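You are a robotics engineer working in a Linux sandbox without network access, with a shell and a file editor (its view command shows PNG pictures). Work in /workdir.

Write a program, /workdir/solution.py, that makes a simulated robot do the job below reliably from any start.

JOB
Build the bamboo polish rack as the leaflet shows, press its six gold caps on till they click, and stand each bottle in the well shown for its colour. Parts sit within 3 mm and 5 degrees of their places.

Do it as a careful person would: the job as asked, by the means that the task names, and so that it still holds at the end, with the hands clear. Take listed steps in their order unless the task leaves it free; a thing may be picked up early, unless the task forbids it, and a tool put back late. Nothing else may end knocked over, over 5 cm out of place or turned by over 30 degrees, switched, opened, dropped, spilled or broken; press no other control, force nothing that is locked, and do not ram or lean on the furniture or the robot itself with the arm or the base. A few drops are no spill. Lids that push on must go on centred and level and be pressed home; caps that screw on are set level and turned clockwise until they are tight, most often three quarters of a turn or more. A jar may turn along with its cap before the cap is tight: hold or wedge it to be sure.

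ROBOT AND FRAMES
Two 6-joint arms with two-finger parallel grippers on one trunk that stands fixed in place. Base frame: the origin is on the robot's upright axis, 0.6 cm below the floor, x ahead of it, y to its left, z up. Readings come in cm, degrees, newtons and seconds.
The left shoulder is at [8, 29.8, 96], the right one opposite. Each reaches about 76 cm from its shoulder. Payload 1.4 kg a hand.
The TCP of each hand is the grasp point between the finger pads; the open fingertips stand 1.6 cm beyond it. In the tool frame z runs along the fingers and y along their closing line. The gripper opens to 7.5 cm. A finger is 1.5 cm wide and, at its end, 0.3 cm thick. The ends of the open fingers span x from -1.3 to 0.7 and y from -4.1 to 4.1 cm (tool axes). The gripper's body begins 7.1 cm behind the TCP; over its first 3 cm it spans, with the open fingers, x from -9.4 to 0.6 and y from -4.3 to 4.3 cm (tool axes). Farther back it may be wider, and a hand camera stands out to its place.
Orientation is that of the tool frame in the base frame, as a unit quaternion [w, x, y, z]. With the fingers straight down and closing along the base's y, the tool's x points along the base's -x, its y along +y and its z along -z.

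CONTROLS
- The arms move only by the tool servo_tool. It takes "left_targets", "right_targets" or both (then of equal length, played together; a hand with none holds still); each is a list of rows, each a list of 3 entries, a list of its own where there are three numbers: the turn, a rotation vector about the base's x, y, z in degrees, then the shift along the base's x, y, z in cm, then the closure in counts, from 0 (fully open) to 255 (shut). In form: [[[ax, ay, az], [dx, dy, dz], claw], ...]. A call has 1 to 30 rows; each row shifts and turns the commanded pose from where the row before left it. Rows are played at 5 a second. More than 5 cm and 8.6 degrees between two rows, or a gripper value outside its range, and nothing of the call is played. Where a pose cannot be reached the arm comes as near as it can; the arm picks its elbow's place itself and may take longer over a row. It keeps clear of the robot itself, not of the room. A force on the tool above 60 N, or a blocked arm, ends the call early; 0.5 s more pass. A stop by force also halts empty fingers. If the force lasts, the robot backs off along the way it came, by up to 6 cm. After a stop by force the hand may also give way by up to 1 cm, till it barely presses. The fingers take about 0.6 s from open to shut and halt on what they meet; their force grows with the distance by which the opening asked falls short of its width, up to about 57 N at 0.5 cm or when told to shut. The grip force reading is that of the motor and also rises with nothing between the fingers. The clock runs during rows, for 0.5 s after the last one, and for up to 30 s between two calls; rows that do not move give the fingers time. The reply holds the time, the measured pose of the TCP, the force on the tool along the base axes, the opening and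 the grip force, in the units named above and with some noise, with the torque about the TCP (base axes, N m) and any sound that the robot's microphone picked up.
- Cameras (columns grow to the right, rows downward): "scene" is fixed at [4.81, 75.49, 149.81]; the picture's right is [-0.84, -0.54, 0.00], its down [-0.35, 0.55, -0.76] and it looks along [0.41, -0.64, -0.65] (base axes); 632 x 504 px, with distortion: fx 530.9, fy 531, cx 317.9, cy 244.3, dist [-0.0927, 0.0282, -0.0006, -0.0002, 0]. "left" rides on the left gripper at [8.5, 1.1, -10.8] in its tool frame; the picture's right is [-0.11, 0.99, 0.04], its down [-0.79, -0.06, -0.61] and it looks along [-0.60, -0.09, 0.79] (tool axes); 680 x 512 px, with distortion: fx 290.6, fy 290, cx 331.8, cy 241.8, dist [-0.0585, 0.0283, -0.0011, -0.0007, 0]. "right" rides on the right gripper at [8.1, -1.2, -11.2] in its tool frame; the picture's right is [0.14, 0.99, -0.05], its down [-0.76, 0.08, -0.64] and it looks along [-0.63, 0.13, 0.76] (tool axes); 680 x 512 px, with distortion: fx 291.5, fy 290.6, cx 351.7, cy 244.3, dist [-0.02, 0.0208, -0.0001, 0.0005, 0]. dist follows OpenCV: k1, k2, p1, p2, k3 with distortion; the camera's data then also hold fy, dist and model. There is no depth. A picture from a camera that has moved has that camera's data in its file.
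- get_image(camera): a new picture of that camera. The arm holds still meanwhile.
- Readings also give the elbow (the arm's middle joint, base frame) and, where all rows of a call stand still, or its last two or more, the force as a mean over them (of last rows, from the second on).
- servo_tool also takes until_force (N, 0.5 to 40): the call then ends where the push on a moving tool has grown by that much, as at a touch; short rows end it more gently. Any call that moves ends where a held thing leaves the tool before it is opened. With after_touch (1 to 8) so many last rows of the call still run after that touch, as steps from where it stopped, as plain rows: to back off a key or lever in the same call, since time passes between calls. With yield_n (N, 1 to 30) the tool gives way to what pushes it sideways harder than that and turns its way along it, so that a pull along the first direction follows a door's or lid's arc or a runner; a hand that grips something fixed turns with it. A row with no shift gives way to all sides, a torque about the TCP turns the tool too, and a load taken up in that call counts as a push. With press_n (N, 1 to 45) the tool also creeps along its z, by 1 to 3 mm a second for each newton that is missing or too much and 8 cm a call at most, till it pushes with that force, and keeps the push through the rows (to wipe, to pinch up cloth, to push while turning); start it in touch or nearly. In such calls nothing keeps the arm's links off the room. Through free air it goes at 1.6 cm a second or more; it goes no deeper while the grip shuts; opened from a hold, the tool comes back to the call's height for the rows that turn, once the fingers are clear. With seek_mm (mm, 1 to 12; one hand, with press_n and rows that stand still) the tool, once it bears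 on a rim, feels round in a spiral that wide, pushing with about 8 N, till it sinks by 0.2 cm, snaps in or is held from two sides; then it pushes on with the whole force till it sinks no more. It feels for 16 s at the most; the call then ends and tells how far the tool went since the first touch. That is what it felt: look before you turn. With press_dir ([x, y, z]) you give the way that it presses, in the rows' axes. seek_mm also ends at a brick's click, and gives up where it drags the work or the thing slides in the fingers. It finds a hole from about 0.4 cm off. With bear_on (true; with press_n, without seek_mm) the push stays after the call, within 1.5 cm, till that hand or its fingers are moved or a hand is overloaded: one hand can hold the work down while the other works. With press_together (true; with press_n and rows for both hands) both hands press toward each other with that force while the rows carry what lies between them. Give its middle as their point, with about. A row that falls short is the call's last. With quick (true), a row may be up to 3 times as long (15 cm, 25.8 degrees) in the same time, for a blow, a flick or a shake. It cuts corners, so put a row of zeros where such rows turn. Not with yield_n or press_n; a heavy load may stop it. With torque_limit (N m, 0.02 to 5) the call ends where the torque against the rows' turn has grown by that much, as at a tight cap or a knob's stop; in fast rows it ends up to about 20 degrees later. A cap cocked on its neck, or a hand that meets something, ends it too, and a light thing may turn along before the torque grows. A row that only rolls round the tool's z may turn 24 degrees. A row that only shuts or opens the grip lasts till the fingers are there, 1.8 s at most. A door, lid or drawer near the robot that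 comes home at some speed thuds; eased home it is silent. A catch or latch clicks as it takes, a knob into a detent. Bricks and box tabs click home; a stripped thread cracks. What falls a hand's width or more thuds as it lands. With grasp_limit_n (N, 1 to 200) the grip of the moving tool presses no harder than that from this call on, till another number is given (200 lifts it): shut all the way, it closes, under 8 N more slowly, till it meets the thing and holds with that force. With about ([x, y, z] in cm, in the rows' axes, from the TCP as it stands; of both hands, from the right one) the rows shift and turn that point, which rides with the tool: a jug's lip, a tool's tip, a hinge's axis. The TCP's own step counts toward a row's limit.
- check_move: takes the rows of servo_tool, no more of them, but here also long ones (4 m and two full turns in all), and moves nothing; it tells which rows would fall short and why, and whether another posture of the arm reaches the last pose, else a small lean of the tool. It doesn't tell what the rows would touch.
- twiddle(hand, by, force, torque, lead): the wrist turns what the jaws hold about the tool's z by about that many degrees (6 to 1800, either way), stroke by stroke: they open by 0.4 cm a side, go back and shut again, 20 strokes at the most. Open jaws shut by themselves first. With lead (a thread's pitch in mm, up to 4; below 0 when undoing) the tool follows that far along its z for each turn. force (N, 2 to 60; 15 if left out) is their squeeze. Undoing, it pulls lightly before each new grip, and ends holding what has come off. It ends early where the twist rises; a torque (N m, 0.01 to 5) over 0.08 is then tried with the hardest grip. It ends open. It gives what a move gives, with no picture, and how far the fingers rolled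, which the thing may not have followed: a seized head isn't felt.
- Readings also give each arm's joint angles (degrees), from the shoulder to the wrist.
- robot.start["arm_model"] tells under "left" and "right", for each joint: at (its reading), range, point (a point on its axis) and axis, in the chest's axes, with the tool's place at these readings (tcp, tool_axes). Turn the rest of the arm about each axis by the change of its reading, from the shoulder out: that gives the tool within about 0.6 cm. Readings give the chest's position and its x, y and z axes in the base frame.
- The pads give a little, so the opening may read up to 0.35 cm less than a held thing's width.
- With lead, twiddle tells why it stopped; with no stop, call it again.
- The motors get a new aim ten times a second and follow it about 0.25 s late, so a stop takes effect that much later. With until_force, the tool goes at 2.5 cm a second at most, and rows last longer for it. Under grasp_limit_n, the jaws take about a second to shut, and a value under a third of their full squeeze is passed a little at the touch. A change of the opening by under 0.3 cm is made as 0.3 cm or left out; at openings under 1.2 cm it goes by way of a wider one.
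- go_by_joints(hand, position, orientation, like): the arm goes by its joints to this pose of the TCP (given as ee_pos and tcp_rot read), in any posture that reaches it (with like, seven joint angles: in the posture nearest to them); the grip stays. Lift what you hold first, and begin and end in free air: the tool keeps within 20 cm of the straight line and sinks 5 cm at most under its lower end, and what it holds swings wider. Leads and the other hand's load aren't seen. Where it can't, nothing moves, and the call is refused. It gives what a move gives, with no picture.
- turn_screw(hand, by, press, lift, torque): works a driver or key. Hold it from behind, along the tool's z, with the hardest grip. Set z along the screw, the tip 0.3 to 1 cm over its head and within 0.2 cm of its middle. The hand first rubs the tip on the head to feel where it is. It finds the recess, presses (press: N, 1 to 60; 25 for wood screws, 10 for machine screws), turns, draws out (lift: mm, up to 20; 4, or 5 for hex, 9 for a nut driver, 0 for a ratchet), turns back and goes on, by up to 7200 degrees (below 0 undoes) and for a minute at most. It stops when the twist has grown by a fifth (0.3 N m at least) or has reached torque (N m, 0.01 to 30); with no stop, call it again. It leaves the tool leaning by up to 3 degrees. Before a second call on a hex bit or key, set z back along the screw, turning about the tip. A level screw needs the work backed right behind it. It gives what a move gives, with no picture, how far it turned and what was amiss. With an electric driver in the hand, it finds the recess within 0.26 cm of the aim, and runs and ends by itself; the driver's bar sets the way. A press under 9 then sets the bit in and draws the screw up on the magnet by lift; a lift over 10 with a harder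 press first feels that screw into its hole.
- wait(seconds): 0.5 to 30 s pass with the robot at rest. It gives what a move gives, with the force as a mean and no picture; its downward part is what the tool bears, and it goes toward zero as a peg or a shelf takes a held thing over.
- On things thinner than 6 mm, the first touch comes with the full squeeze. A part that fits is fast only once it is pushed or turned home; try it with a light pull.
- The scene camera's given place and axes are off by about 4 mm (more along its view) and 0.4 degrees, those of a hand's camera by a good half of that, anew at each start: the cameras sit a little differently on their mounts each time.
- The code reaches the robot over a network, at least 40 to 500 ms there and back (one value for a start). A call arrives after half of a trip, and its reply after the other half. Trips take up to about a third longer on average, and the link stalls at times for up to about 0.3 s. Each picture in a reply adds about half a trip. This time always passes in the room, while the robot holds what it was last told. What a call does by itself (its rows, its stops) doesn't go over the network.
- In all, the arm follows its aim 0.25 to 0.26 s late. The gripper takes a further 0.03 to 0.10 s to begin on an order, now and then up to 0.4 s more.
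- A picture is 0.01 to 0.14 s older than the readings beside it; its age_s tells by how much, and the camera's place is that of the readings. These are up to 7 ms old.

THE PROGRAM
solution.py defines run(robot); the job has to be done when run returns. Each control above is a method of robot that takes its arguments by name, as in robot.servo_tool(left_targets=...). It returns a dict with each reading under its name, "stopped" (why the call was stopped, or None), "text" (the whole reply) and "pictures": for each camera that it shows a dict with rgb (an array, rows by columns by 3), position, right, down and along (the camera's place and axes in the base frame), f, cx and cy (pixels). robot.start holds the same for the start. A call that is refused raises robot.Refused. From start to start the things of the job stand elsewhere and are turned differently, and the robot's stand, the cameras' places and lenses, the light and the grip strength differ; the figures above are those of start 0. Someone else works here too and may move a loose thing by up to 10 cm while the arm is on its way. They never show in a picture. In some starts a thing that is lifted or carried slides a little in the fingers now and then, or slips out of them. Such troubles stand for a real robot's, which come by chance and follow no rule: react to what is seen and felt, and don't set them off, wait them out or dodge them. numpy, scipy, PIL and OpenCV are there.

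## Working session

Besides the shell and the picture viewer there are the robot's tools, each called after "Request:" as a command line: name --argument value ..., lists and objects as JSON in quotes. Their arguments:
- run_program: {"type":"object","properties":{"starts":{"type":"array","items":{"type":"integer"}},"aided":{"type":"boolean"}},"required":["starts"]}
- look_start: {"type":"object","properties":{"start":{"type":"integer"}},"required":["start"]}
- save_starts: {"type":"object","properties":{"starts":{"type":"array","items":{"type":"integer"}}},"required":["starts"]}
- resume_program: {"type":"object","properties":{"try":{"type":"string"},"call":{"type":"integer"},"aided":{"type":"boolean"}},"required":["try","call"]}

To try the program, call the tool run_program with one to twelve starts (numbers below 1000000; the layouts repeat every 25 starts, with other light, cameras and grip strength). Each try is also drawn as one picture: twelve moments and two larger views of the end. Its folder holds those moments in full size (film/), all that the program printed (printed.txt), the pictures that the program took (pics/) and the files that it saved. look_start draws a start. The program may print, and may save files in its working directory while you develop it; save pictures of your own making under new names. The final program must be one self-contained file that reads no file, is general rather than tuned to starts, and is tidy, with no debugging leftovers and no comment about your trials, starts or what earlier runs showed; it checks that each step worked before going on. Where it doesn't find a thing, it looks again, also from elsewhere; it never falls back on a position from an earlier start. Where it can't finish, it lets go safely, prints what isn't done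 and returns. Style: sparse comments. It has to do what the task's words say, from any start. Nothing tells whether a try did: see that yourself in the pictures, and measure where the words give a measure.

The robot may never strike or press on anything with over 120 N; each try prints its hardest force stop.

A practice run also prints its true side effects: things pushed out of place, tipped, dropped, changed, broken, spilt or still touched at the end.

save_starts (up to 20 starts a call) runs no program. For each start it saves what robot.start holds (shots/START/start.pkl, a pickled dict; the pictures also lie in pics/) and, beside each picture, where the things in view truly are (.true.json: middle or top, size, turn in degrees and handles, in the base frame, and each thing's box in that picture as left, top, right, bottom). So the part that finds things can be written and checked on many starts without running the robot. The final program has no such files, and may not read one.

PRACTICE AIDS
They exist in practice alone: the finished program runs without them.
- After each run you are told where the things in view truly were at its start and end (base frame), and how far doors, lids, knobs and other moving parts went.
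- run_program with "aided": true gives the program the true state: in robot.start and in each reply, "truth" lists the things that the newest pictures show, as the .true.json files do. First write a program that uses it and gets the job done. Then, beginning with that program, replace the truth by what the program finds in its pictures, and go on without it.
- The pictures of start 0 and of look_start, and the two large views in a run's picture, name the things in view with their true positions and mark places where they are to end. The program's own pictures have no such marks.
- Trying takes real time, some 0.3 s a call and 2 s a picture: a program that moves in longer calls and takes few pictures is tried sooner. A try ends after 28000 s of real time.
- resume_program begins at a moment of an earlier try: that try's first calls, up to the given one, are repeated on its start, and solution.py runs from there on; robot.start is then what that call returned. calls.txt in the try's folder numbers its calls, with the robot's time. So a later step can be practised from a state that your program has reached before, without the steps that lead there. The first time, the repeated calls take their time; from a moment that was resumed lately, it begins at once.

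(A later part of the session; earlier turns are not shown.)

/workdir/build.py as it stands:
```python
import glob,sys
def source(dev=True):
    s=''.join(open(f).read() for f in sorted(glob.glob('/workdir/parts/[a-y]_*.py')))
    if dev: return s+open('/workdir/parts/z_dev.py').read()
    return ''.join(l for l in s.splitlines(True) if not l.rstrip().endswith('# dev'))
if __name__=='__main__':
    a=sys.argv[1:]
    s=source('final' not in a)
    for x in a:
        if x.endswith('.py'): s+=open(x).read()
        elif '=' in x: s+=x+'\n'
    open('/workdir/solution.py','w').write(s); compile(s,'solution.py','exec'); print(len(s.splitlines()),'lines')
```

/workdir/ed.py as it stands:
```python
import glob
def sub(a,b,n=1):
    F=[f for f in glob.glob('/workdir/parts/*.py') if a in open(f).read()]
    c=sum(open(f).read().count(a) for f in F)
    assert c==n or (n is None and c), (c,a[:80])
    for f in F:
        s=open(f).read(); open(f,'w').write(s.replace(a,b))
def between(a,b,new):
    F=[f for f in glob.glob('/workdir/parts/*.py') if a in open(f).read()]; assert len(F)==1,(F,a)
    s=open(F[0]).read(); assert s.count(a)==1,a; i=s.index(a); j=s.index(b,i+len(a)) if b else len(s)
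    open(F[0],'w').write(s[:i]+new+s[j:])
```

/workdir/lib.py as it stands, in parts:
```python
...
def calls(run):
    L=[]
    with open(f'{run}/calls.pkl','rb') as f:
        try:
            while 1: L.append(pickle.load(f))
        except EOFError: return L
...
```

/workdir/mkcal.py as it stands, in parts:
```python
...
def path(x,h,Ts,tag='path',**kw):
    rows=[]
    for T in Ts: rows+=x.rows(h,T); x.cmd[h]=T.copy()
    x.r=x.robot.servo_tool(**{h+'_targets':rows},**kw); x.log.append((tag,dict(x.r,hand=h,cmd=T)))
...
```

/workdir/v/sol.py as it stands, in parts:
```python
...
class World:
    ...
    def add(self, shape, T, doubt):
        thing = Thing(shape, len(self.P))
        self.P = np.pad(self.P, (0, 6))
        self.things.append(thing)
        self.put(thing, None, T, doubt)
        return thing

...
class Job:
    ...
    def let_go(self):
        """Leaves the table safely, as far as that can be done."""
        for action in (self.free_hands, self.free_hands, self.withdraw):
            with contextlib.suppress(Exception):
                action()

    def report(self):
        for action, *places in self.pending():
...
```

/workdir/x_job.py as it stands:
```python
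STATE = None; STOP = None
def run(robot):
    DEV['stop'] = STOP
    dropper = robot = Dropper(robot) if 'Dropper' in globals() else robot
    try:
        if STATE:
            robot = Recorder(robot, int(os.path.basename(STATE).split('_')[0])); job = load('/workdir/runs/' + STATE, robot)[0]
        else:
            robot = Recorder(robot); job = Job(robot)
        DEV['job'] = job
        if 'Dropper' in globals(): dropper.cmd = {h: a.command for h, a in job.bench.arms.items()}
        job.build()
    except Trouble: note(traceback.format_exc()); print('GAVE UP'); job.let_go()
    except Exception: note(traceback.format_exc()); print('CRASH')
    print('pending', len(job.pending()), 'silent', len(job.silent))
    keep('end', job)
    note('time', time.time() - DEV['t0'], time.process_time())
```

Request:
run_program --starts '[138,139,140,141,142,143,144,145,146,151]'

```text
start 138: the program ran to its end; ended at 1557 s after 863 calls; force stops 0; side effects: blue gel on the floor; picture: runs/058_start138/film.png
truly, at the start (base frame, cm): rack base middle [47.2, 4.9, 75.0], turned -79.0 degrees; stepped side middle [54.1, 32.9, 79.5], turned 173.0 degrees; stepped side middle [59.1, 32.3, 79.5], turned 173.0 degrees; bamboo shelf middle [35.8, -25.0, 74.7], turned -82.0 degrees; gel polish bottle middle [28.1, 13.3, 77.6], turned -146.0 degrees; gel polish bottle middle [37.4, 42.4, 77.6], turned -39.0 degrees; gel polish bottle middle [27.6, 20.6, 77.6], turned 162.0 degrees; bamboo shelf middle [43.1, -24.0, 74.7], turned -80.0 degrees; gel polish bottle middle [32.9, 15.5, 77.6], turned -76.0 degrees; gel polish bottle middle [32.6, 32.5, 77.6], turned -115.0 degrees; gel polish bottle middle [46.0, 39.9, 77.6], turned 93.0 degrees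; bamboo shelf middle [50.5, -23.2, 74.7], turned -81.0 degrees; gel polish bottle middle [29.8, 41.2, 77.6], turned -137.0 degrees; gel polish bottle middle [29.6, 25.8, 77.6], turned -154.0 degrees; gel polish bottle middle [40.7, 22.2, 77.6], turned -74.0 degrees; locking cap middle [59.1, -9.0, 74.9], turned -82.0 degrees
truly, at the end (base frame, cm): rack base middle [40.4, 3.2, 75.0], turned -95.0 degrees; stepped side middle [39.6, -5.9, 79.7], turned -95.0 degrees; stepped side middle [41.0, 12.3, 79.7], turned -94.0 degrees; bamboo shelf middle [35.4, 3.6, 78.2], turned 85.0 degrees; gel polish bottle middle [35.3, 3.6, 81.4], turned -136.0 degrees; gel polish bottle middle [35.0, -1.3, 81.4], turned 137.0 degrees; bamboo shelf middle [40.2, 3.2, 80.7], turned 85.0 degrees; gel polish bottle middle [40.6, 8.1, 83.9], turned -65.0 degrees; gel polish bottle middle [40.2, 3.2, 83.9], turned 160.0 degrees; gel polish bottle middle [39.8, -1.6, 83.9], turned -8.0 degrees; bamboo shelf middle [45.1, 2.8, 83.2], turned 85.0 degrees; gel polish bottle middle [45.5, 7.7, 86.4], turned 172.0 degrees; gel polish bottle middle [45.1, 2.8, 86.4], turned 101.0 degrees; gel polish bottle middle [44.8, -2.1, 86.4], turned -88.0 degrees; locking cap middle [41.0, 12.3, 82.1], turned -81.0 degrees; locking cap middle [44.4, -6.3, 84.6], turned -98.0 degrees
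Trying again: the right arm was stopped: stopped in row 5 (right hand): the held thing left the tool; the commanded pose is now the measured one.
Trying again: a part isn't where it was.
Trying again: a part isn't where it was.
Trying again: the left arm was stopped: stopped in row 6 (left hand): the held thing left the tool; the commanded pose is now the measured one.
Trying again: a bottle wasn't found again.
Trying again: a bottle wasn't found again.
Trying again: a bottle wasn't found again.
Trying again: a bottle can't be reached.
Trying again: a bottle can't be reached.
Trying again: a bottle can't be reached.
Trying again: a bottle can't be reached.
Giving up: a bottle can't be reached.
Not done: install bottle [0, 0]
Not done: check bottles
Not done: withdraw

start 139: the program ran to its end; ended at 1005 s after 588 calls; force stops 0; side effects: none; picture: runs/058_start139/film.png
truly, at the start (base frame, cm): rack base middle [45.7, 1.4, 74.6], turned -75.0 degrees; stepped side middle [52.0, 30.0, 78.8], turned 167.0 degrees; stepped side middle [56.7, 28.9, 78.8], turned 167.0 degrees; bamboo shelf middle [30.4, -23.0, 74.3], turned -93.0 degrees; gel polish bottle middle [43.6, 19.9, 77.0], turned 155.0 degrees; gel polish bottle middle [30.4, 29.5, 77.0], turned -116.0 degrees; gel polish bottle middle [32.6, 23.8, 77.0], turned 64.0 degrees; bamboo shelf middle [39.5, -26.2, 74.3], turned -94.0 degrees; gel polish bottle middle [34.0, 17.3, 77.0], turned 1.0 degrees; gel polish bottle middle [39.2, 27.8, 77.0], turned 16.0 degrees; gel polish bottle middle [28.1, -5.0, 77.0], turned -64.0 degrees; bamboo shelf middle [46.6, -28.0, 74.3], turned -96.0 degrees; gel polish bottle middle [39.7, 41.2, 77.0], turned 65.0 degrees; gel polish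 bottle middle [29.7, 14.0, 77.0], turned -165.0 degrees; gel polish bottle middle [47.1, 39.2, 77.0], turned -48.0 degrees; locking cap middle [56.6, -34.1, 74.5], turned -6.0 degrees
truly, at the end (base frame, cm): rack base middle [41.1, 1.8, 74.6], turned -90.0 degrees; stepped side middle [41.1, -6.9, 79.0], turned -90.0 degrees; stepped side middle [41.0, 10.4, 79.0], turned -90.0 degrees; bamboo shelf middle [36.4, 1.7, 77.6], turned -90.0 degrees; gel polish bottle middle [36.4, 6.3, 80.6], turned 96.0 degrees; gel polish bottle middle [36.4, 1.7, 80.6], turned 171.0 degrees; gel polish bottle middle [36.4, -2.9, 80.6], turned 0.0 degrees; bamboo shelf middle [41.0, 1.8, 80.0], turned -90.0 degrees; gel polish bottle middle [41.0, 6.4, 83.0], turned -59.0 degrees; gel polish bottle middle [41.1, 1.8, 83.0], turned -59.0 degrees; gel polish bottle middle [41.1, -2.8, 83.0], turned -38.0 degrees; bamboo shelf middle [45.6, 1.8, 82.4], turned -90.0 degrees; gel polish bottle middle [45.6, 6.4, 85.4], turned 5.0 degrees; gel polish bottle middle [45.6, 1.7, 85.4], turned -151.0 degrees; gel polish bottle middle [45.7, -2.9, 85.4], turned -126.0 degrees; locking cap middle [41.0, 10.4, 81.3], turned 22.0 degrees

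start 140: the program ran to its end; ended at 961 s after 600 calls; force stops 0; side effects: none; picture: runs/058_start140/film.png
truly, at the start (base frame, cm): rack base middle [47.5, -3.5, 76.2], turned -81.0 degrees; stepped side middle [50.7, 27.8, 80.4], turned 155.0 degrees; stepped side middle [55.1, 25.8, 80.4], turned 153.0 degrees; bamboo shelf middle [31.3, -32.5, 75.9], turned -95.0 degrees; gel polish bottle middle [44.0, 18.7, 78.6], turned -64.0 degrees; gel polish bottle middle [30.2, 0.1, 78.6], turned -104.0 degrees; gel polish bottle middle [29.1, 35.8, 78.6], turned -49.0 degrees; bamboo shelf middle [41.4, -32.0, 75.9], turned -94.0 degrees; gel polish bottle middle [27.5, 22.2, 78.6], turned -134.0 degrees; gel polish bottle middle [35.3, 12.9, 78.6], turned 42.0 degrees; gel polish bottle middle [32.3, 18.4, 78.6], turned -79.0 degrees; bamboo shelf middle [47.5, -32.1, 75.9], turned -95.0 degrees; gel polish bottle middle [36.1, 28.6, 78.6], turned -101.0 degrees; gel polish bottle middle [48.0, 13.8, 78.6], turned -91.0 degrees; gel polish bottle middle [30.7, 28.0, 78.6], turned 33.0 degrees; locking cap middle [57.7, -46.6, 76.1], turned -163.0 degrees
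truly, at the end (base frame, cm): rack base middle [41.6, -1.7, 76.2], turned -89.0 degrees; stepped side middle [41.8, -10.4, 80.6], turned -89.0 degrees; stepped side middle [41.4, 7.0, 80.6], turned -89.0 degrees; bamboo shelf middle [36.9, -1.9, 79.2], turned 91.0 degrees; gel polish bottle middle [36.7, 2.7, 82.2], turned -125.0 degrees; gel polish bottle middle [36.9, -1.8, 82.2], turned -82.0 degrees; gel polish bottle middle [37.0, -6.5, 82.2], turned -142.0 degrees; bamboo shelf middle [41.5, -1.8, 81.6], turned 91.0 degrees; gel polish bottle middle [41.4, 2.8, 84.6], turned -179.0 degrees; gel polish bottle middle [41.5, -1.8, 84.6], turned 0.0 degrees; gel polish bottle middle [41.6, -6.4, 84.6], turned -94.0 degrees; bamboo shelf middle [46.1, -1.6, 84.0], turned -89.0 degrees; gel polish bottle middle [46.0, 2.9, 87.0], turned -141.0 degrees; gel polish bottle middle [46.1, -1.7, 87.0], turned -134.0 degrees; gel polish bottle middle [46.3, -6.3, 87.0], turned -101.0 degrees; locking cap middle [41.4, 7.0, 82.9], turned -130.0 degrees
Trying again: a part isn't where it was.

start 141: the program ran to its end; ended at 825 s after 545 calls; force stops 0; side effects: none; picture: runs/058_start141/film.png
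truly, at the start (base frame, cm): rack base middle [44.4, -6.5, 75.6], turned -107.0 degrees; stepped side middle [53.1, 22.9, 80.0], turned -176.0 degrees; stepped side middle [58.0, 23.3, 80.0], turned -176.0 degrees; bamboo shelf middle [28.5, -33.8, 75.4], turned -86.0 degrees; gel polish bottle middle [32.9, 10.8, 78.1], turned 86.0 degrees; gel polish bottle middle [32.3, 30.8, 78.1], turned -151.0 degrees; gel polish bottle middle [48.1, 38.0, 78.1], turned -135.0 degrees; bamboo shelf middle [35.8, -31.1, 75.4], turned -94.0 degrees; gel polish bottle middle [28.0, 24.6, 78.1], turned -20.0 degrees; gel polish bottle middle [29.6, 18.2, 78.1], turned -55.0 degrees; gel polish bottle middle [33.5, 21.9, 78.1], turned 172.0 degrees; bamboo shelf middle [42.9, -34.2, 75.4], turned -102.0 degrees; gel polish bottle middle [41.6, 26.8, 78.1], turned -162.0 degrees; gel polish bottle middle [39.8, 14.9, 78.1], turned -108.0 degrees; gel polish bottle middle [41.2, 34.1, 78.1], turned -1.0 degrees; locking cap middle [56.5, -33.6, 75.6], turned 54.0 degrees
truly, at the end (base frame, cm): rack base middle [39.8, -3.6, 75.6], turned -92.0 degrees; stepped side middle [39.5, -12.5, 80.2], turned -92.0 degrees; stepped side middle [40.0, 5.3, 80.2], turned -91.0 degrees; bamboo shelf middle [35.0, -3.5, 78.7], turned 88.0 degrees; gel polish bottle middle [35.1, 1.2, 81.8], turned 46.0 degrees; gel polish bottle middle [34.9, -3.5, 81.8], turned 129.0 degrees; gel polish bottle middle [34.9, -8.2, 81.8], turned 135.0 degrees; bamboo shelf middle [39.7, -3.6, 81.2], turned -92.0 degrees; gel polish bottle middle [39.8, 1.2, 84.3], turned -67.0 degrees; gel polish bottle middle [39.7, -3.6, 84.3], turned -117.0 degrees; gel polish bottle middle [39.6, -8.4, 84.3], turned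 137.0 degrees; bamboo shelf middle [44.4, -3.7, 83.6], turned -92.0 degrees; gel polish bottle middle [44.6, 1.0, 86.8], turned 155.0 degrees; gel polish bottle middle [44.4, -3.8, 86.8], turned -142.0 degrees; gel polish bottle middle [44.3, -8.5, 86.8], turned -77.0 degrees; locking cap middle [40.0, 5.3, 82.5], turned 52.0 degrees

start 142: the program ran to its end; ended at 888 s after 584 calls; force stops 0; side effects: none; picture: runs/058_start142/film.png
truly, at the start (base frame, cm): rack base middle [48.8, 8.8, 75.8], turned -95.0 degrees; stepped side middle [54.6, 33.0, 80.3], turned -163.0 degrees; stepped side middle [59.4, 34.5, 80.3], turned -163.0 degrees; bamboo shelf middle [32.9, -18.8, 75.6], turned -98.0 degrees; gel polish bottle middle [28.6, 46.2, 78.4], turned -160.0 degrees; gel polish bottle middle [35.8, 37.5, 78.4], turned -157.0 degrees; gel polish bottle middle [31.8, 25.9, 78.4], turned -124.0 degrees; bamboo shelf middle [40.9, -17.7, 75.6], turned -87.0 degrees; gel polish bottle middle [40.2, 43.0, 78.4], turned -176.0 degrees; gel polish bottle middle [40.1, 37.4, 78.4], turned 163.0 degrees; gel polish bottle middle [30.9, 19.1, 78.4], turned 26.0 degrees; bamboo shelf middle [50.4, -19.3, 75.6], turned -82.0 degrees; gel polish bottle middle [36.5, 47.5, 78.4], turned -74.0 degrees; gel polish bottle middle [35.9, 30.9, 78.4], turned 100.0 degrees; gel polish bottle middle [46.7, 24.3, 78.4], turned 145.0 degrees; locking cap middle [73.5, -21.2, 75.8], turned -127.0 degrees
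truly, at the end (base frame, cm): rack base middle [40.2, 8.6, 75.8], turned -108.0 degrees; stepped side middle [37.3, 0.0, 80.5], turned -108.0 degrees; stepped side middle [43.1, 17.2, 80.5], turned -108.0 degrees; bamboo shelf middle [35.5, 10.1, 79.0], turned -108.0 degrees; gel polish bottle middle [37.1, 14.7, 82.2], turned 142.0 degrees; gel polish bottle middle [35.6, 10.1, 82.2], turned 180.0 degrees; gel polish bottle middle [34.1, 5.5, 82.2], turned -126.0 degrees; bamboo shelf middle [40.1, 8.6, 81.5], turned -109.0 degrees; gel polish bottle middle [41.7, 13.1, 84.7], turned 145.0 degrees; gel polish bottle middle [40.2, 8.5, 84.7], turned 139.0 degrees; gel polish bottle middle [38.6, 4.0, 84.7], turned 21.0 degrees; bamboo shelf middle [44.7, 7.1, 84.0], turned -108.0 degrees; gel polish bottle middle [46.2, 11.6, 87.2], turned -125.0 degrees; gel polish bottle middle [44.7, 7.0, 87.2], turned 63.0 degrees; gel polish bottle middle [43.2, 2.5, 87.2], turned 105.0 degrees; locking cap middle [32.7, 1.5, 80.4], turned 6.0 degrees

start 143: the program ran to its end; ended at 992 s after 587 calls; force stops 0; side effects: none; picture: runs/058_start143/film.png
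truly, at the start (base frame, cm): rack base middle [50.9, 7.4, 75.5], turned -73.0 degrees; stepped side middle [59.1, 34.9, 80.0], turned -154.0 degrees; stepped side middle [63.5, 37.0, 80.0], turned -154.0 degrees; bamboo shelf middle [35.2, -21.5, 75.3], turned -84.0 degrees; gel polish bottle middle [45.5, 23.5, 78.1], turned -50.0 degrees; gel polish bottle middle [46.0, 30.2, 78.1], turned -112.0 degrees; gel polish bottle middle [44.7, 46.0, 78.1], turned 114.0 degrees; bamboo shelf middle [46.1, -20.5, 75.3], turned -92.0 degrees; gel polish bottle middle [33.6, 27.4, 78.1], turned 17.0 degrees; gel polish bottle middle [41.4, 51.9, 78.1], turned -61.0 degrees; gel polish bottle middle [45.7, 36.8, 78.1], turned 59.0 degrees; bamboo shelf middle [54.8, -19.7, 75.3], turned -104.0 degrees; gel polish bottle middle [31.3, 46.0, 78.1], turned 30.0 degrees; gel polish bottle middle [52.5, 47.2, 78.1], turned 9.0 degrees; gel polish bottle middle [51.3, 38.9, 78.1], turned -34.0 degrees; locking cap middle [68.2, -34.1, 75.5], turned -56.0 degrees
truly, at the end (base frame, cm): rack base middle [38.8, 3.1, 75.5], turned -90.0 degrees; stepped side middle [38.7, -5.9, 80.2], turned -90.0 degrees; stepped side middle [38.8, 12.1, 80.2], turned -90.0 degrees; bamboo shelf middle [33.9, 3.1, 78.7], turned -90.0 degrees; gel polish bottle middle [33.9, 7.9, 81.8], turned -108.0 degrees; gel polish bottle middle [33.9, 3.1, 81.8], turned 168.0 degrees; gel polish bottle middle [34.0, -1.7, 81.8], turned 23.0 degrees; bamboo shelf middle [38.7, 3.1, 81.1], turned -90.0 degrees; gel polish bottle middle [38.7, 7.8, 84.3], turned -58.0 degrees; gel polish bottle middle [38.7, 3.0, 84.3], turned -161.0 degrees; gel polish bottle middle [38.6, -1.7, 84.3], turned -18.0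 degrees; bamboo shelf middle [43.5, 3.1, 83.6], turned -90.0 degrees; gel polish bottle middle [43.5, 7.8, 86.8], turned -48.0 degrees; gel polish bottle middle [43.5, 3.0, 86.8], turned -49.0 degrees; gel polish bottle middle [43.5, -1.8, 86.8], turned -97.0 degrees; locking cap middle [38.8, 12.1, 82.5], turned -11.0 degrees
Trying again: the left arm was stopped: stopped in row 6 (left hand): the held thing left the tool; the commanded pose is now the measured one.

start 144: the program ran to its end; ended at 974 s after 565 calls; force stops 0; side effects: none; picture: runs/058_start144/film.png
truly, at the start (base frame, cm): rack base middle [49.2, -14.0, 74.3], turned -87.0 degrees; stepped side middle [57.8, 11.9, 78.6], turned 163.0 degrees; stepped side middle [62.4, 10.5, 78.6], turned 163.0 degrees; bamboo shelf middle [30.3, -38.4, 74.1], turned -92.0 degrees; gel polish bottle middle [46.2, 16.3, 76.8], turned -138.0 degrees; gel polish bottle middle [53.3, 29.0, 76.8], turned -56.0 degrees; gel polish bottle middle [34.6, 7.1, 76.8], turned -175.0 degrees; bamboo shelf middle [38.5, -36.9, 74.1], turned -100.0 degrees; gel polish bottle middle [37.8, 30.8, 76.8], turned 11.0 degrees; gel polish bottle middle [41.9, 26.8, 76.8], turned 1.0 degrees; gel polish bottle middle [38.2, 1.4, 76.8], turned 8.0 degrees; bamboo shelf middle [48.2, -40.0, 74.1], turned -105.0 degrees; gel polish bottle middle [37.6, 19.6, 76.8], turned 175.0 degrees; gel polish bottle middle [37.9, 13.6, 76.8], turned 78.0 degrees; gel polish bottle middle [31.7, 11.5, 76.8], turned 69.0 degrees; locking cap middle [52.8, -55.8, 74.2], turned -63.0 degrees
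truly, at the end (base frame, cm): rack base middle [39.5, -13.5, 74.3], turned -90.0 degrees; stepped side middle [39.4, -22.2, 78.8], turned -90.0 degrees; stepped side middle [39.5, -4.8, 78.8], turned -90.0 degrees; bamboo shelf middle [34.8, -13.5, 77.3], turned 90.0 degrees; gel polish bottle middle [34.7, -8.8, 80.4], turned 160.0 degrees; gel polish bottle middle [34.7, -13.5, 80.4], turned -133.0 degrees; gel polish bottle middle [34.7, -18.1, 80.4], turned 138.0 degrees; bamboo shelf middle [39.4, -13.5, 79.7], turned 90.0 degrees; gel polish bottle middle [39.5, -8.9, 82.8], turned -72.0 degrees; gel polish bottle middle [39.5, -13.5, 82.8], turned -52.0 degrees; gel polish bottle middle [39.4, -18.1, 82.8], turned -34.0 degrees; bamboo shelf middle [44.0, -13.5, 82.1], turned -90.0 degrees; gel polish bottle middle [44.0, -8.9, 85.2], turned 148.0 degrees; gel polish bottle middle [44.0, -13.5, 85.2], turned 45.0 degrees; gel polish bottle middle [44.0, -18.2, 85.2], turned 34.0 degrees; locking cap middle [39.5, -4.8, 81.0], turned -19.0 degrees

start 145: the program ran to its end; ended at 928 s after 604 calls; force stops 0; side effects: none; picture: runs/058_start145/film.png
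truly, at the start (base frame, cm): rack base middle [47.1, 4.4, 76.1], turned -93.0 degrees; stepped side middle [55.5, 29.7, 80.5], turned 180.0 degrees; stepped side middle [60.4, 29.7, 80.5], turned 180.0 degrees; bamboo shelf middle [31.0, -23.8, 75.9], turned -93.0 degrees; gel polish bottle middle [43.4, 33.7, 78.7], turned -78.0 degrees; gel polish bottle middle [29.3, 34.8, 78.7], turned -57.0 degrees; gel polish bottle middle [29.0, 29.3, 78.7], turned -88.0 degrees; bamboo shelf middle [38.2, -21.9, 75.9], turned -97.0 degrees; gel polish bottle middle [29.0, -3.0, 78.7], turned -122.0 degrees; gel polish bottle middle [29.8, 23.7, 78.7], turned -180.0 degrees; gel polish bottle middle [37.2, 31.4, 78.7], turned -140.0 degrees; bamboo shelf middle [48.1, -24.1, 75.9], turned -79.0 degrees; gel polish bottle middle [34.4, 16.0, 78.7], turned -61.0 degrees; gel polish bottle middle [38.4, 26.1, 78.7], turned 175.0 degrees; gel polish bottle middle [37.5, 42.8, 78.7], turned 18.0 degrees; locking cap middle [52.5, -36.6, 76.1], turned 136.0 degrees
truly, at the end (base frame, cm): rack base middle [41.3, 1.2, 76.1], turned -94.0 degrees; stepped side middle [40.6, -7.7, 80.7], turned -94.0 degrees; stepped side middle [41.9, 10.2, 80.7], turned -94.0 degrees; bamboo shelf middle [36.4, 1.6, 79.2], turned -94.0 degrees; gel polish bottle middle [36.7, 6.3, 82.4], turned -158.0 degrees; gel polish bottle middle [36.5, 1.5, 82.4], turned -150.0 degrees; gel polish bottle middle [36.1, -3.2, 82.4], turned -166.0 degrees; bamboo shelf middle [41.2, 1.3, 81.7], turned -94.0 degrees; gel polish bottle middle [41.6, 6.1, 84.9], turned -81.0 degrees; gel polish bottle middle [41.2, 1.2, 84.9], turned 117.0 degrees; gel polish bottle middle [40.9, -3.5, 84.9], turned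 147.0 degrees; bamboo shelf middle [45.9, 0.9, 84.2], turned 86.0 degrees; gel polish bottle middle [46.3, 5.8, 87.3], turned -69.0 degrees; gel polish bottle middle [45.9, 0.9, 87.3], turned 137.0 degrees; gel polish bottle middle [45.6, -3.8, 87.3], turned -63.0 degrees; locking cap middle [46.6, 9.9, 85.5], turned -159.0 degrees
Trying again: a part isn't where it was.

start 146: the program ran to its end; ended at 853 s after 535 calls; force stops 0; side effects: none; picture: runs/058_start146/film.png
truly, at the start (base frame, cm): rack base middle [46.4, -0.6, 75.7], turned -108.0 degrees; stepped side middle [54.4, 21.7, 80.2], turned -167.0 degrees; stepped side middle [59.4, 22.8, 80.2], turned -167.0 degrees; bamboo shelf middle [28.6, -29.1, 75.5], turned -83.0 degrees; gel polish bottle middle [49.3, 32.5, 78.3], turned -75.0 degrees; gel polish bottle middle [33.0, 34.4, 78.3], turned -95.0 degrees; gel polish bottle middle [54.5, 34.4, 78.3], turned -59.0 degrees; bamboo shelf middle [36.8, -26.4, 75.5], turned -91.0 degrees; gel polish bottle middle [29.2, 17.4, 78.3], turned -66.0 degrees; gel polish bottle middle [32.8, 22.8, 78.3], turned -3.0 degrees; gel polish bottle middle [37.4, 32.6, 78.3], turned -37.0 degrees; bamboo shelf middle [46.2, -26.2, 75.5], turned -103.0 degrees; gel polish bottle middle [38.2, 16.9, 78.3], turned 29.0 degrees; gel polish bottle middle [33.3, 46.0, 78.3], turned -101.0 degrees; gel polish bottle middle [33.2, 8.6, 78.3], turned 154.0 degrees; locking cap middle [48.2, -44.3, 75.6], turned -75.0 degrees
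truly, at the end (base frame, cm): rack base middle [42.0, 1.5, 75.7], turned -93.0 degrees; stepped side middle [41.5, -7.7, 80.4], turned -93.0 degrees; stepped side middle [42.5, 10.7, 80.4], turned -93.0 degrees; bamboo shelf middle [37.0, 1.8, 78.9], turned 87.0 degrees; gel polish bottle middle [37.4, 6.7, 82.1], turned -94.0 degrees; gel polish bottle middle [37.1, 1.8, 82.1], turned 178.0 degrees; gel polish bottle middle [36.8, -3.1, 82.1], turned -137.0 degrees; bamboo shelf middle [41.9, 1.5, 81.4], turned -93.0 degrees; gel polish bottle middle [42.3, 6.4, 84.7], turned -65.0 degrees; gel polish bottle middle [41.9, 1.5, 84.7], turned -64.0 degrees; gel polish bottle middle [41.7, -3.4, 84.7], turned -102.0 degrees; bamboo shelf middle [46.8, 1.2, 84.0], turned -93.0 degrees; gel polish bottle middle [47.1, 6.1, 87.2], turned 9.0 degrees; gel polish bottle middle [46.9, 1.3, 87.2], turned -180.0 degrees; gel polish bottle middle [46.6, -3.7, 87.2], turned 162.0 degrees; locking cap middle [47.4, 10.4, 85.4], turned -6.0 degrees

start 151: the program ran to its end; ended at 906 s after 574 calls; force stops 0; side effects: none; picture: runs/058_start151/film.png
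truly, at the start (base frame, cm): rack base middle [45.7, 0.7, 74.6], turned -83.0 degrees; stepped side middle [49.4, 28.3, 79.1], turned -164.0 degrees; stepped side middle [54.2, 29.6, 79.1], turned -164.0 degrees; bamboo shelf middle [32.1, -25.7, 74.4], turned -81.0 degrees; gel polish bottle middle [30.4, 34.5, 77.2], turned 55.0 degrees; gel polish bottle middle [30.4, 14.8, 77.2], turned 177.0 degrees; gel polish bottle middle [23.0, 19.4, 77.2], turned -110.0 degrees; bamboo shelf middle [41.5, -24.8, 74.4], turned -80.0 degrees; gel polish bottle middle [35.1, 30.7, 77.2], turned -147.0 degrees; gel polish bottle middle [37.9, 23.0, 77.2], turned 145.0 degrees; gel polish bottle middle [25.7, 40.5, 77.2], turned 89.0 degrees; bamboo shelf middle [48.4, -23.7, 74.4], turned -79.0 degrees; gel polish bottle middle [25.0, 24.2, 77.2], turned 152.0 degrees; gel polish bottle middle [32.6, 24.2, 77.2], turned 56.0 degrees; gel polish bottle middle [22.5, 10.4, 77.2], turned -122.0 degrees; locking cap middle [59.9, -35.9, 74.6], turned -13.0 degrees
truly, at the end (base frame, cm): rack base middle [41.6, -0.1, 74.6], turned -88.0 degrees; stepped side middle [41.9, -9.2, 79.3], turned -88.0 degrees; stepped side middle [41.2, 8.9, 79.3], turned -88.0 degrees; bamboo shelf middle [36.7, -0.3, 77.8], turned 92.0 degrees; gel polish bottle middle [36.5, 4.4, 80.9], turned -47.0 degrees; gel polish bottle middle [36.6, -0.4, 80.9], turned 136.0 degrees; gel polish bottle middle [36.9, -5.2, 80.9], turned 148.0 degrees; bamboo shelf middle [41.5, -0.1, 80.3], turned 92.0 degrees; gel polish bottle middle [41.4, 4.7, 83.4], turned 140.0 degrees; gel polish bottle middle [41.5, -0.1, 83.4], turned 87.0 degrees; gel polish bottle middle [41.7, -4.9, 83.4], turned -47.0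 degrees; bamboo shelf middle [46.3, 0.0, 82.8], turned 92.0 degrees; gel polish bottle middle [46.1, 4.8, 86.0], turned 81.0 degrees; gel polish bottle middle [46.3, 0.0, 86.0], turned -22.0 degrees; gel polish bottle middle [46.5, -4.8, 86.0], turned -84.0 degrees; locking cap middle [36.4, 8.7, 79.1], turned 31.0 degrees
```

```bash
cd /workdir && cp solution.py v/final_058.py && cat cc.py && python3 cc.py 058_start{138,139,140,141,142,143,144,145,146,151}; ls runs/058_start138; grep -n -i -E "left the tool|thud|heard" runs/058_start138/calls.txt | cut -c1-220; sed -n 1,5p runs/058_start138/calls.txt | cut -c1-250; ls runs/058_start138/pics | tail -4
```

```text
# leaflet plan (raw pixels) beside the last hand picture of the rack; works without dev files
from lib import *
def pics(run): return sorted(glob.glob(f'runs/{run}/pics/*.png'),key=lambda f:int(os.path.basename(f).split('_')[0]))
def plan_crop(files):
    best=(0,None)
    for f in files:
        if 'scene' in f: continue
        im=cv2.imread(f)[::-1,::-1].copy(); L=np.log(im+4.); d=L[...,2]-L[...,0]; m=(d>np.median(d)+0.35).astype(np.uint8)
        for c in cv2.findContours(cv2.morphologyEx(m,cv2.MORPH_CLOSE,np.ones((3,3))),cv2.RETR_LIST,cv2.CHAIN_APPROX_NONE)[0]:
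            a=cv2.contourArea(c)
            if not 700<a<15000: continue
            h=cv2.convexHull(c); q=cv2.approxPolyDP(h,.04*cv2.arcLength(h,True),True)[:,0].astype(np.float32)
            if len(q)!=4 or not .9<a/cv2.contourArea(q)<1.15: continue
            if cv2.contourArea(q,True)<0: q=q[::-1]
            q=np.roll(q,-np.argmin(q.sum(1)),0)
            if abs(np.arctan2(*(q[1]-q[0])[::-1]))>.5: continue
            flat=cv2.warpPerspective(im,cv2.getPerspectiveTransform(q.copy(),np.float32([(0,0),(236,0),(236,180),(0,180)])),(237,181))
            y,x=np.mgrid[-24:25,-24:25]; r=np.hypot(x,y); rim,wood=abs(r-15.5)<2,(abs(r-22)<2)&(abs(y)<18)
            C=cv2.filter2D(np.log(flat[...,2]+4.),-1,wood/wood.sum()-rim/rim.sum())
            s=min(C[i-6:i+7,j-6:j+7].max() for i in (37,90,143) for j in (66,118,170))*a**.5
            if s>best[0]: best=(s,flat)
    return cv2.resize(best[1][:,30:207],(150,190))
tiles=[]
for run in sys.argv[1:]:
    F=pics(run); last=cv2.imread(F[-1])
    t=np.hstack([plan_crop(F[:130]),cv2.resize(last[0:290,170:520][::-1,::-1],(228,190),interpolation=cv2.INTER_AREA)])
    cv2.putText(t,run.split('start')[1],(152,14),0,.5,(0,0,255),2); tiles.append(cv2.copyMakeBorder(t,2,2,4,4,0))
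while len(tiles)%3: tiles.append(0*tiles[0])
cv2.imwrite('v/m.png',np.vstack([np.hstack(tiles[i:i+3]) for i in range(0,len(tiles),3)]))
calls.txt
film
film.png
pics
printed.txt
solution.py
1 2.6 s servo_tool
2 5.0 s servo_tool
3 5.3 s get_image
4 7.7 s servo_tool
5 8.0 s get_image
923_right.json
923_right.png
925_right.json
925_right.png
```

View /workdir/v/m.png

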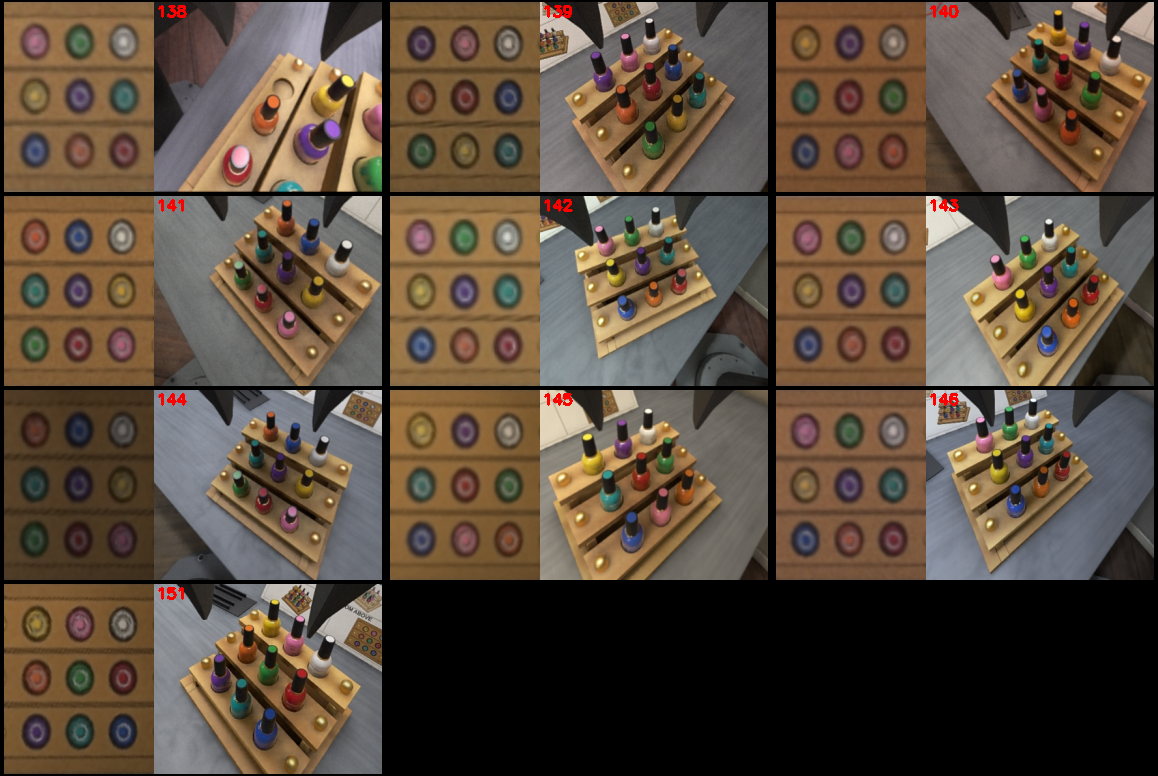

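View /workdir/runs/058_start138/film.png

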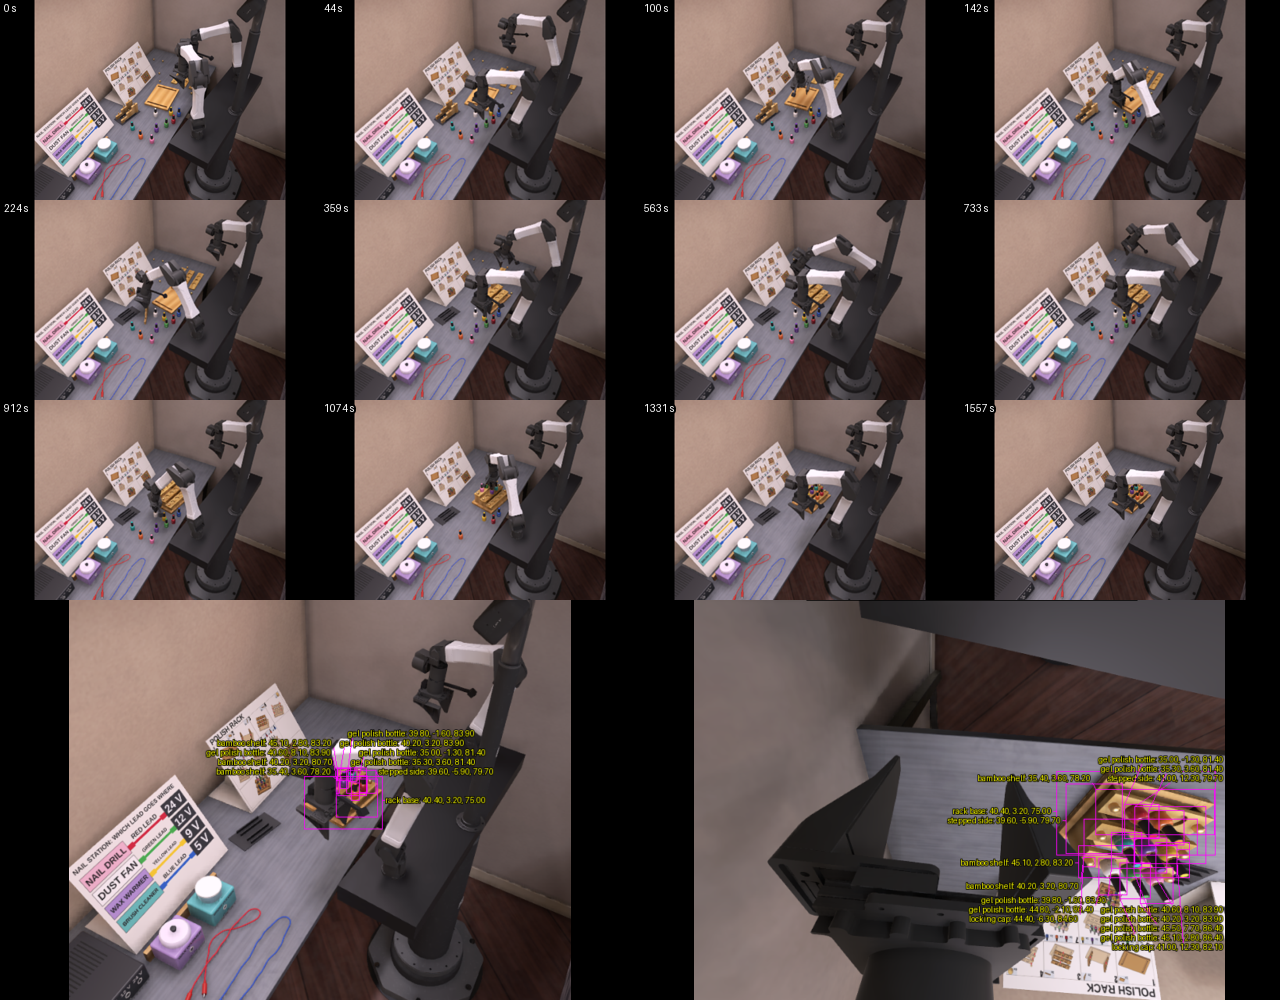

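```bash
cd /workdir && awk '$2>1120 && $2<1215' runs/058_start138/calls.txt | tr '\n' ';' | sed 's/servo_tool/S/g; s/get_image/I/g; s/ s / /g'; echo; cat > t74.py <<'E'
import glob,os,cv2,numpy as np,sys
run='runs/'+sys.argv[1]
L=[l.split() for l in open(run+'/calls.txt')]
N=[(int(l[0]),float(l[1])) for l in L if l[3]=='get_image']
F=sorted(glob.glob(run+'/pics/*.png'),key=lambda f:int(os.path.basename(f).split('_')[0]))[-len(N):]
ims=[]
for (n,t),f in zip(N,F):
    if float(sys.argv[2])<t<float(sys.argv[3]):
        im=cv2.resize(cv2.imread(f)[:400],None,fx=.5,fy=.5,interpolation=cv2.INTER_AREA); cv2.putText(im,f'{n} {t}',(2,14),0,.5,(0,255,255)); ims.append(im)
ims=ims[:16]
while len(ims)%4: ims.append(0*ims[0])
cv2.imwrite('v/m.png',np.vstack([np.hstack(ims[i:i+4]) for i in range(0,len(ims),4)]))
E
python3 t74.py 058_start138 1150 1230
```

```text
627 1120.7 S;628 1121.9 S;629 1123.7 S;630 1124.0 I;631 1127.4 S;632 1127.8 I;633 1129.7 S;634 1130.0 I;635 1130.5 I;636 1132.2 S;637 1137.2 S;638 1138.5 S;639 1140.3 S;640 1140.6 I;641 1146.4 S;642 1146.7 I;643 1148.6 S;644 1149.8 S;645 1151.0 S;646 1152.2 S;647 1153.9 S;648 1154.2 I;649 1160.1 S;650 1160.4 I;651 1162.3 S;652 1162.6 I;653 1164.4 S;654 1169.4 S;655 1170.7 S;656 1172.5 S;657 1172.8 I;658 1176.1 S;659 1176.3 I;660 1178.4 S;661 1179.6 S;662 1181.5 S;663 1181.8 I;664 1184.2 S;665 1185.3 S;666 1186.9 S;667 1189.3 S;668 1189.7 I;669 1192.3 S;670 1192.7 I;671 1196.2 S;672 1196.7 I;673 1202.8 S;674 1206.6 S;675 1206.8 I;676 1209.6 S;677 1209.9 I;678 1213.4 S;679 1213.7 I;
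```

View /workdir/v/m.png

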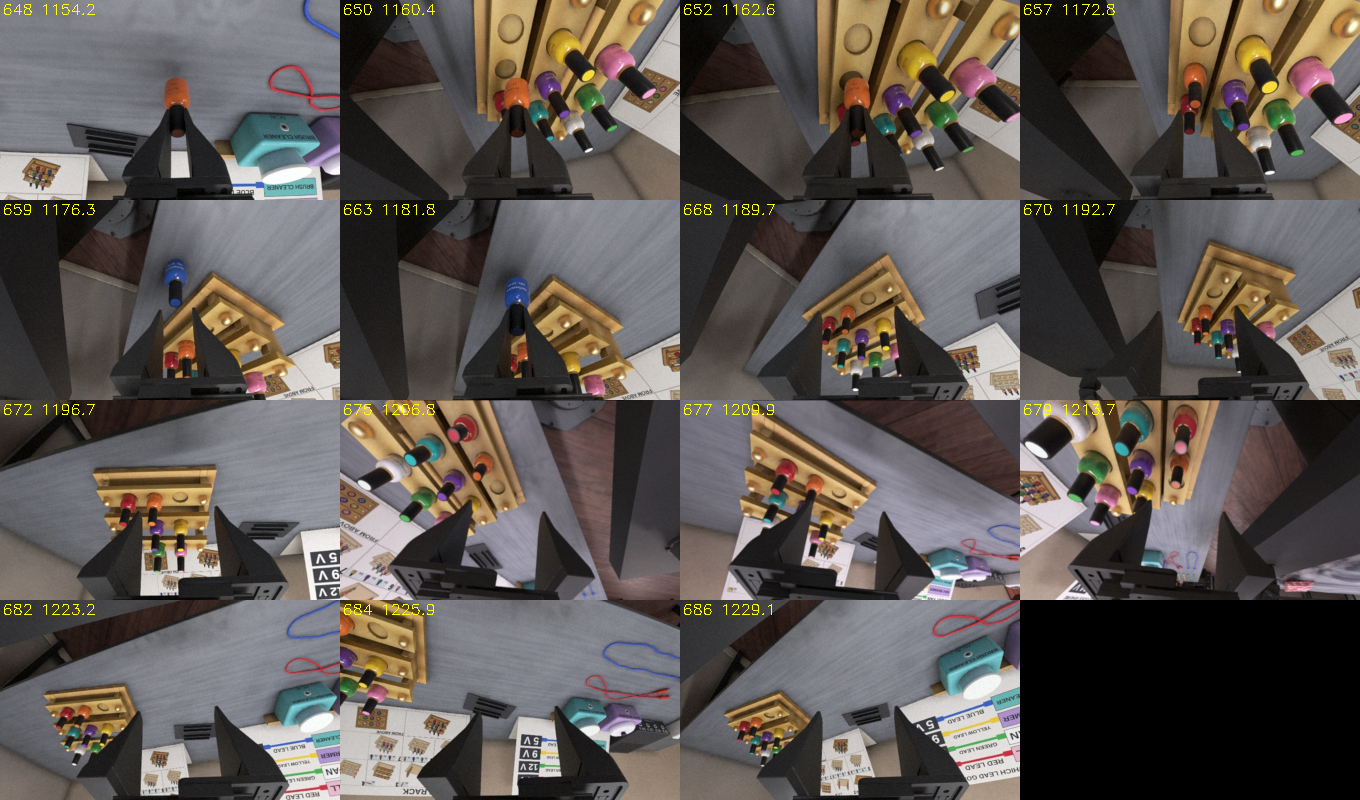

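```bash
cd /workdir && cat > e1.py <<'E'
from ed import *
sub('''            with contextlib.suppress(Exception):
                action()
''','''            with contextlib.suppress(Exception):
                action()
                self.done.add((action,))
''')
E
python3 e1.py && python3 build.py x_job.py
```

```text
2596 lines
```

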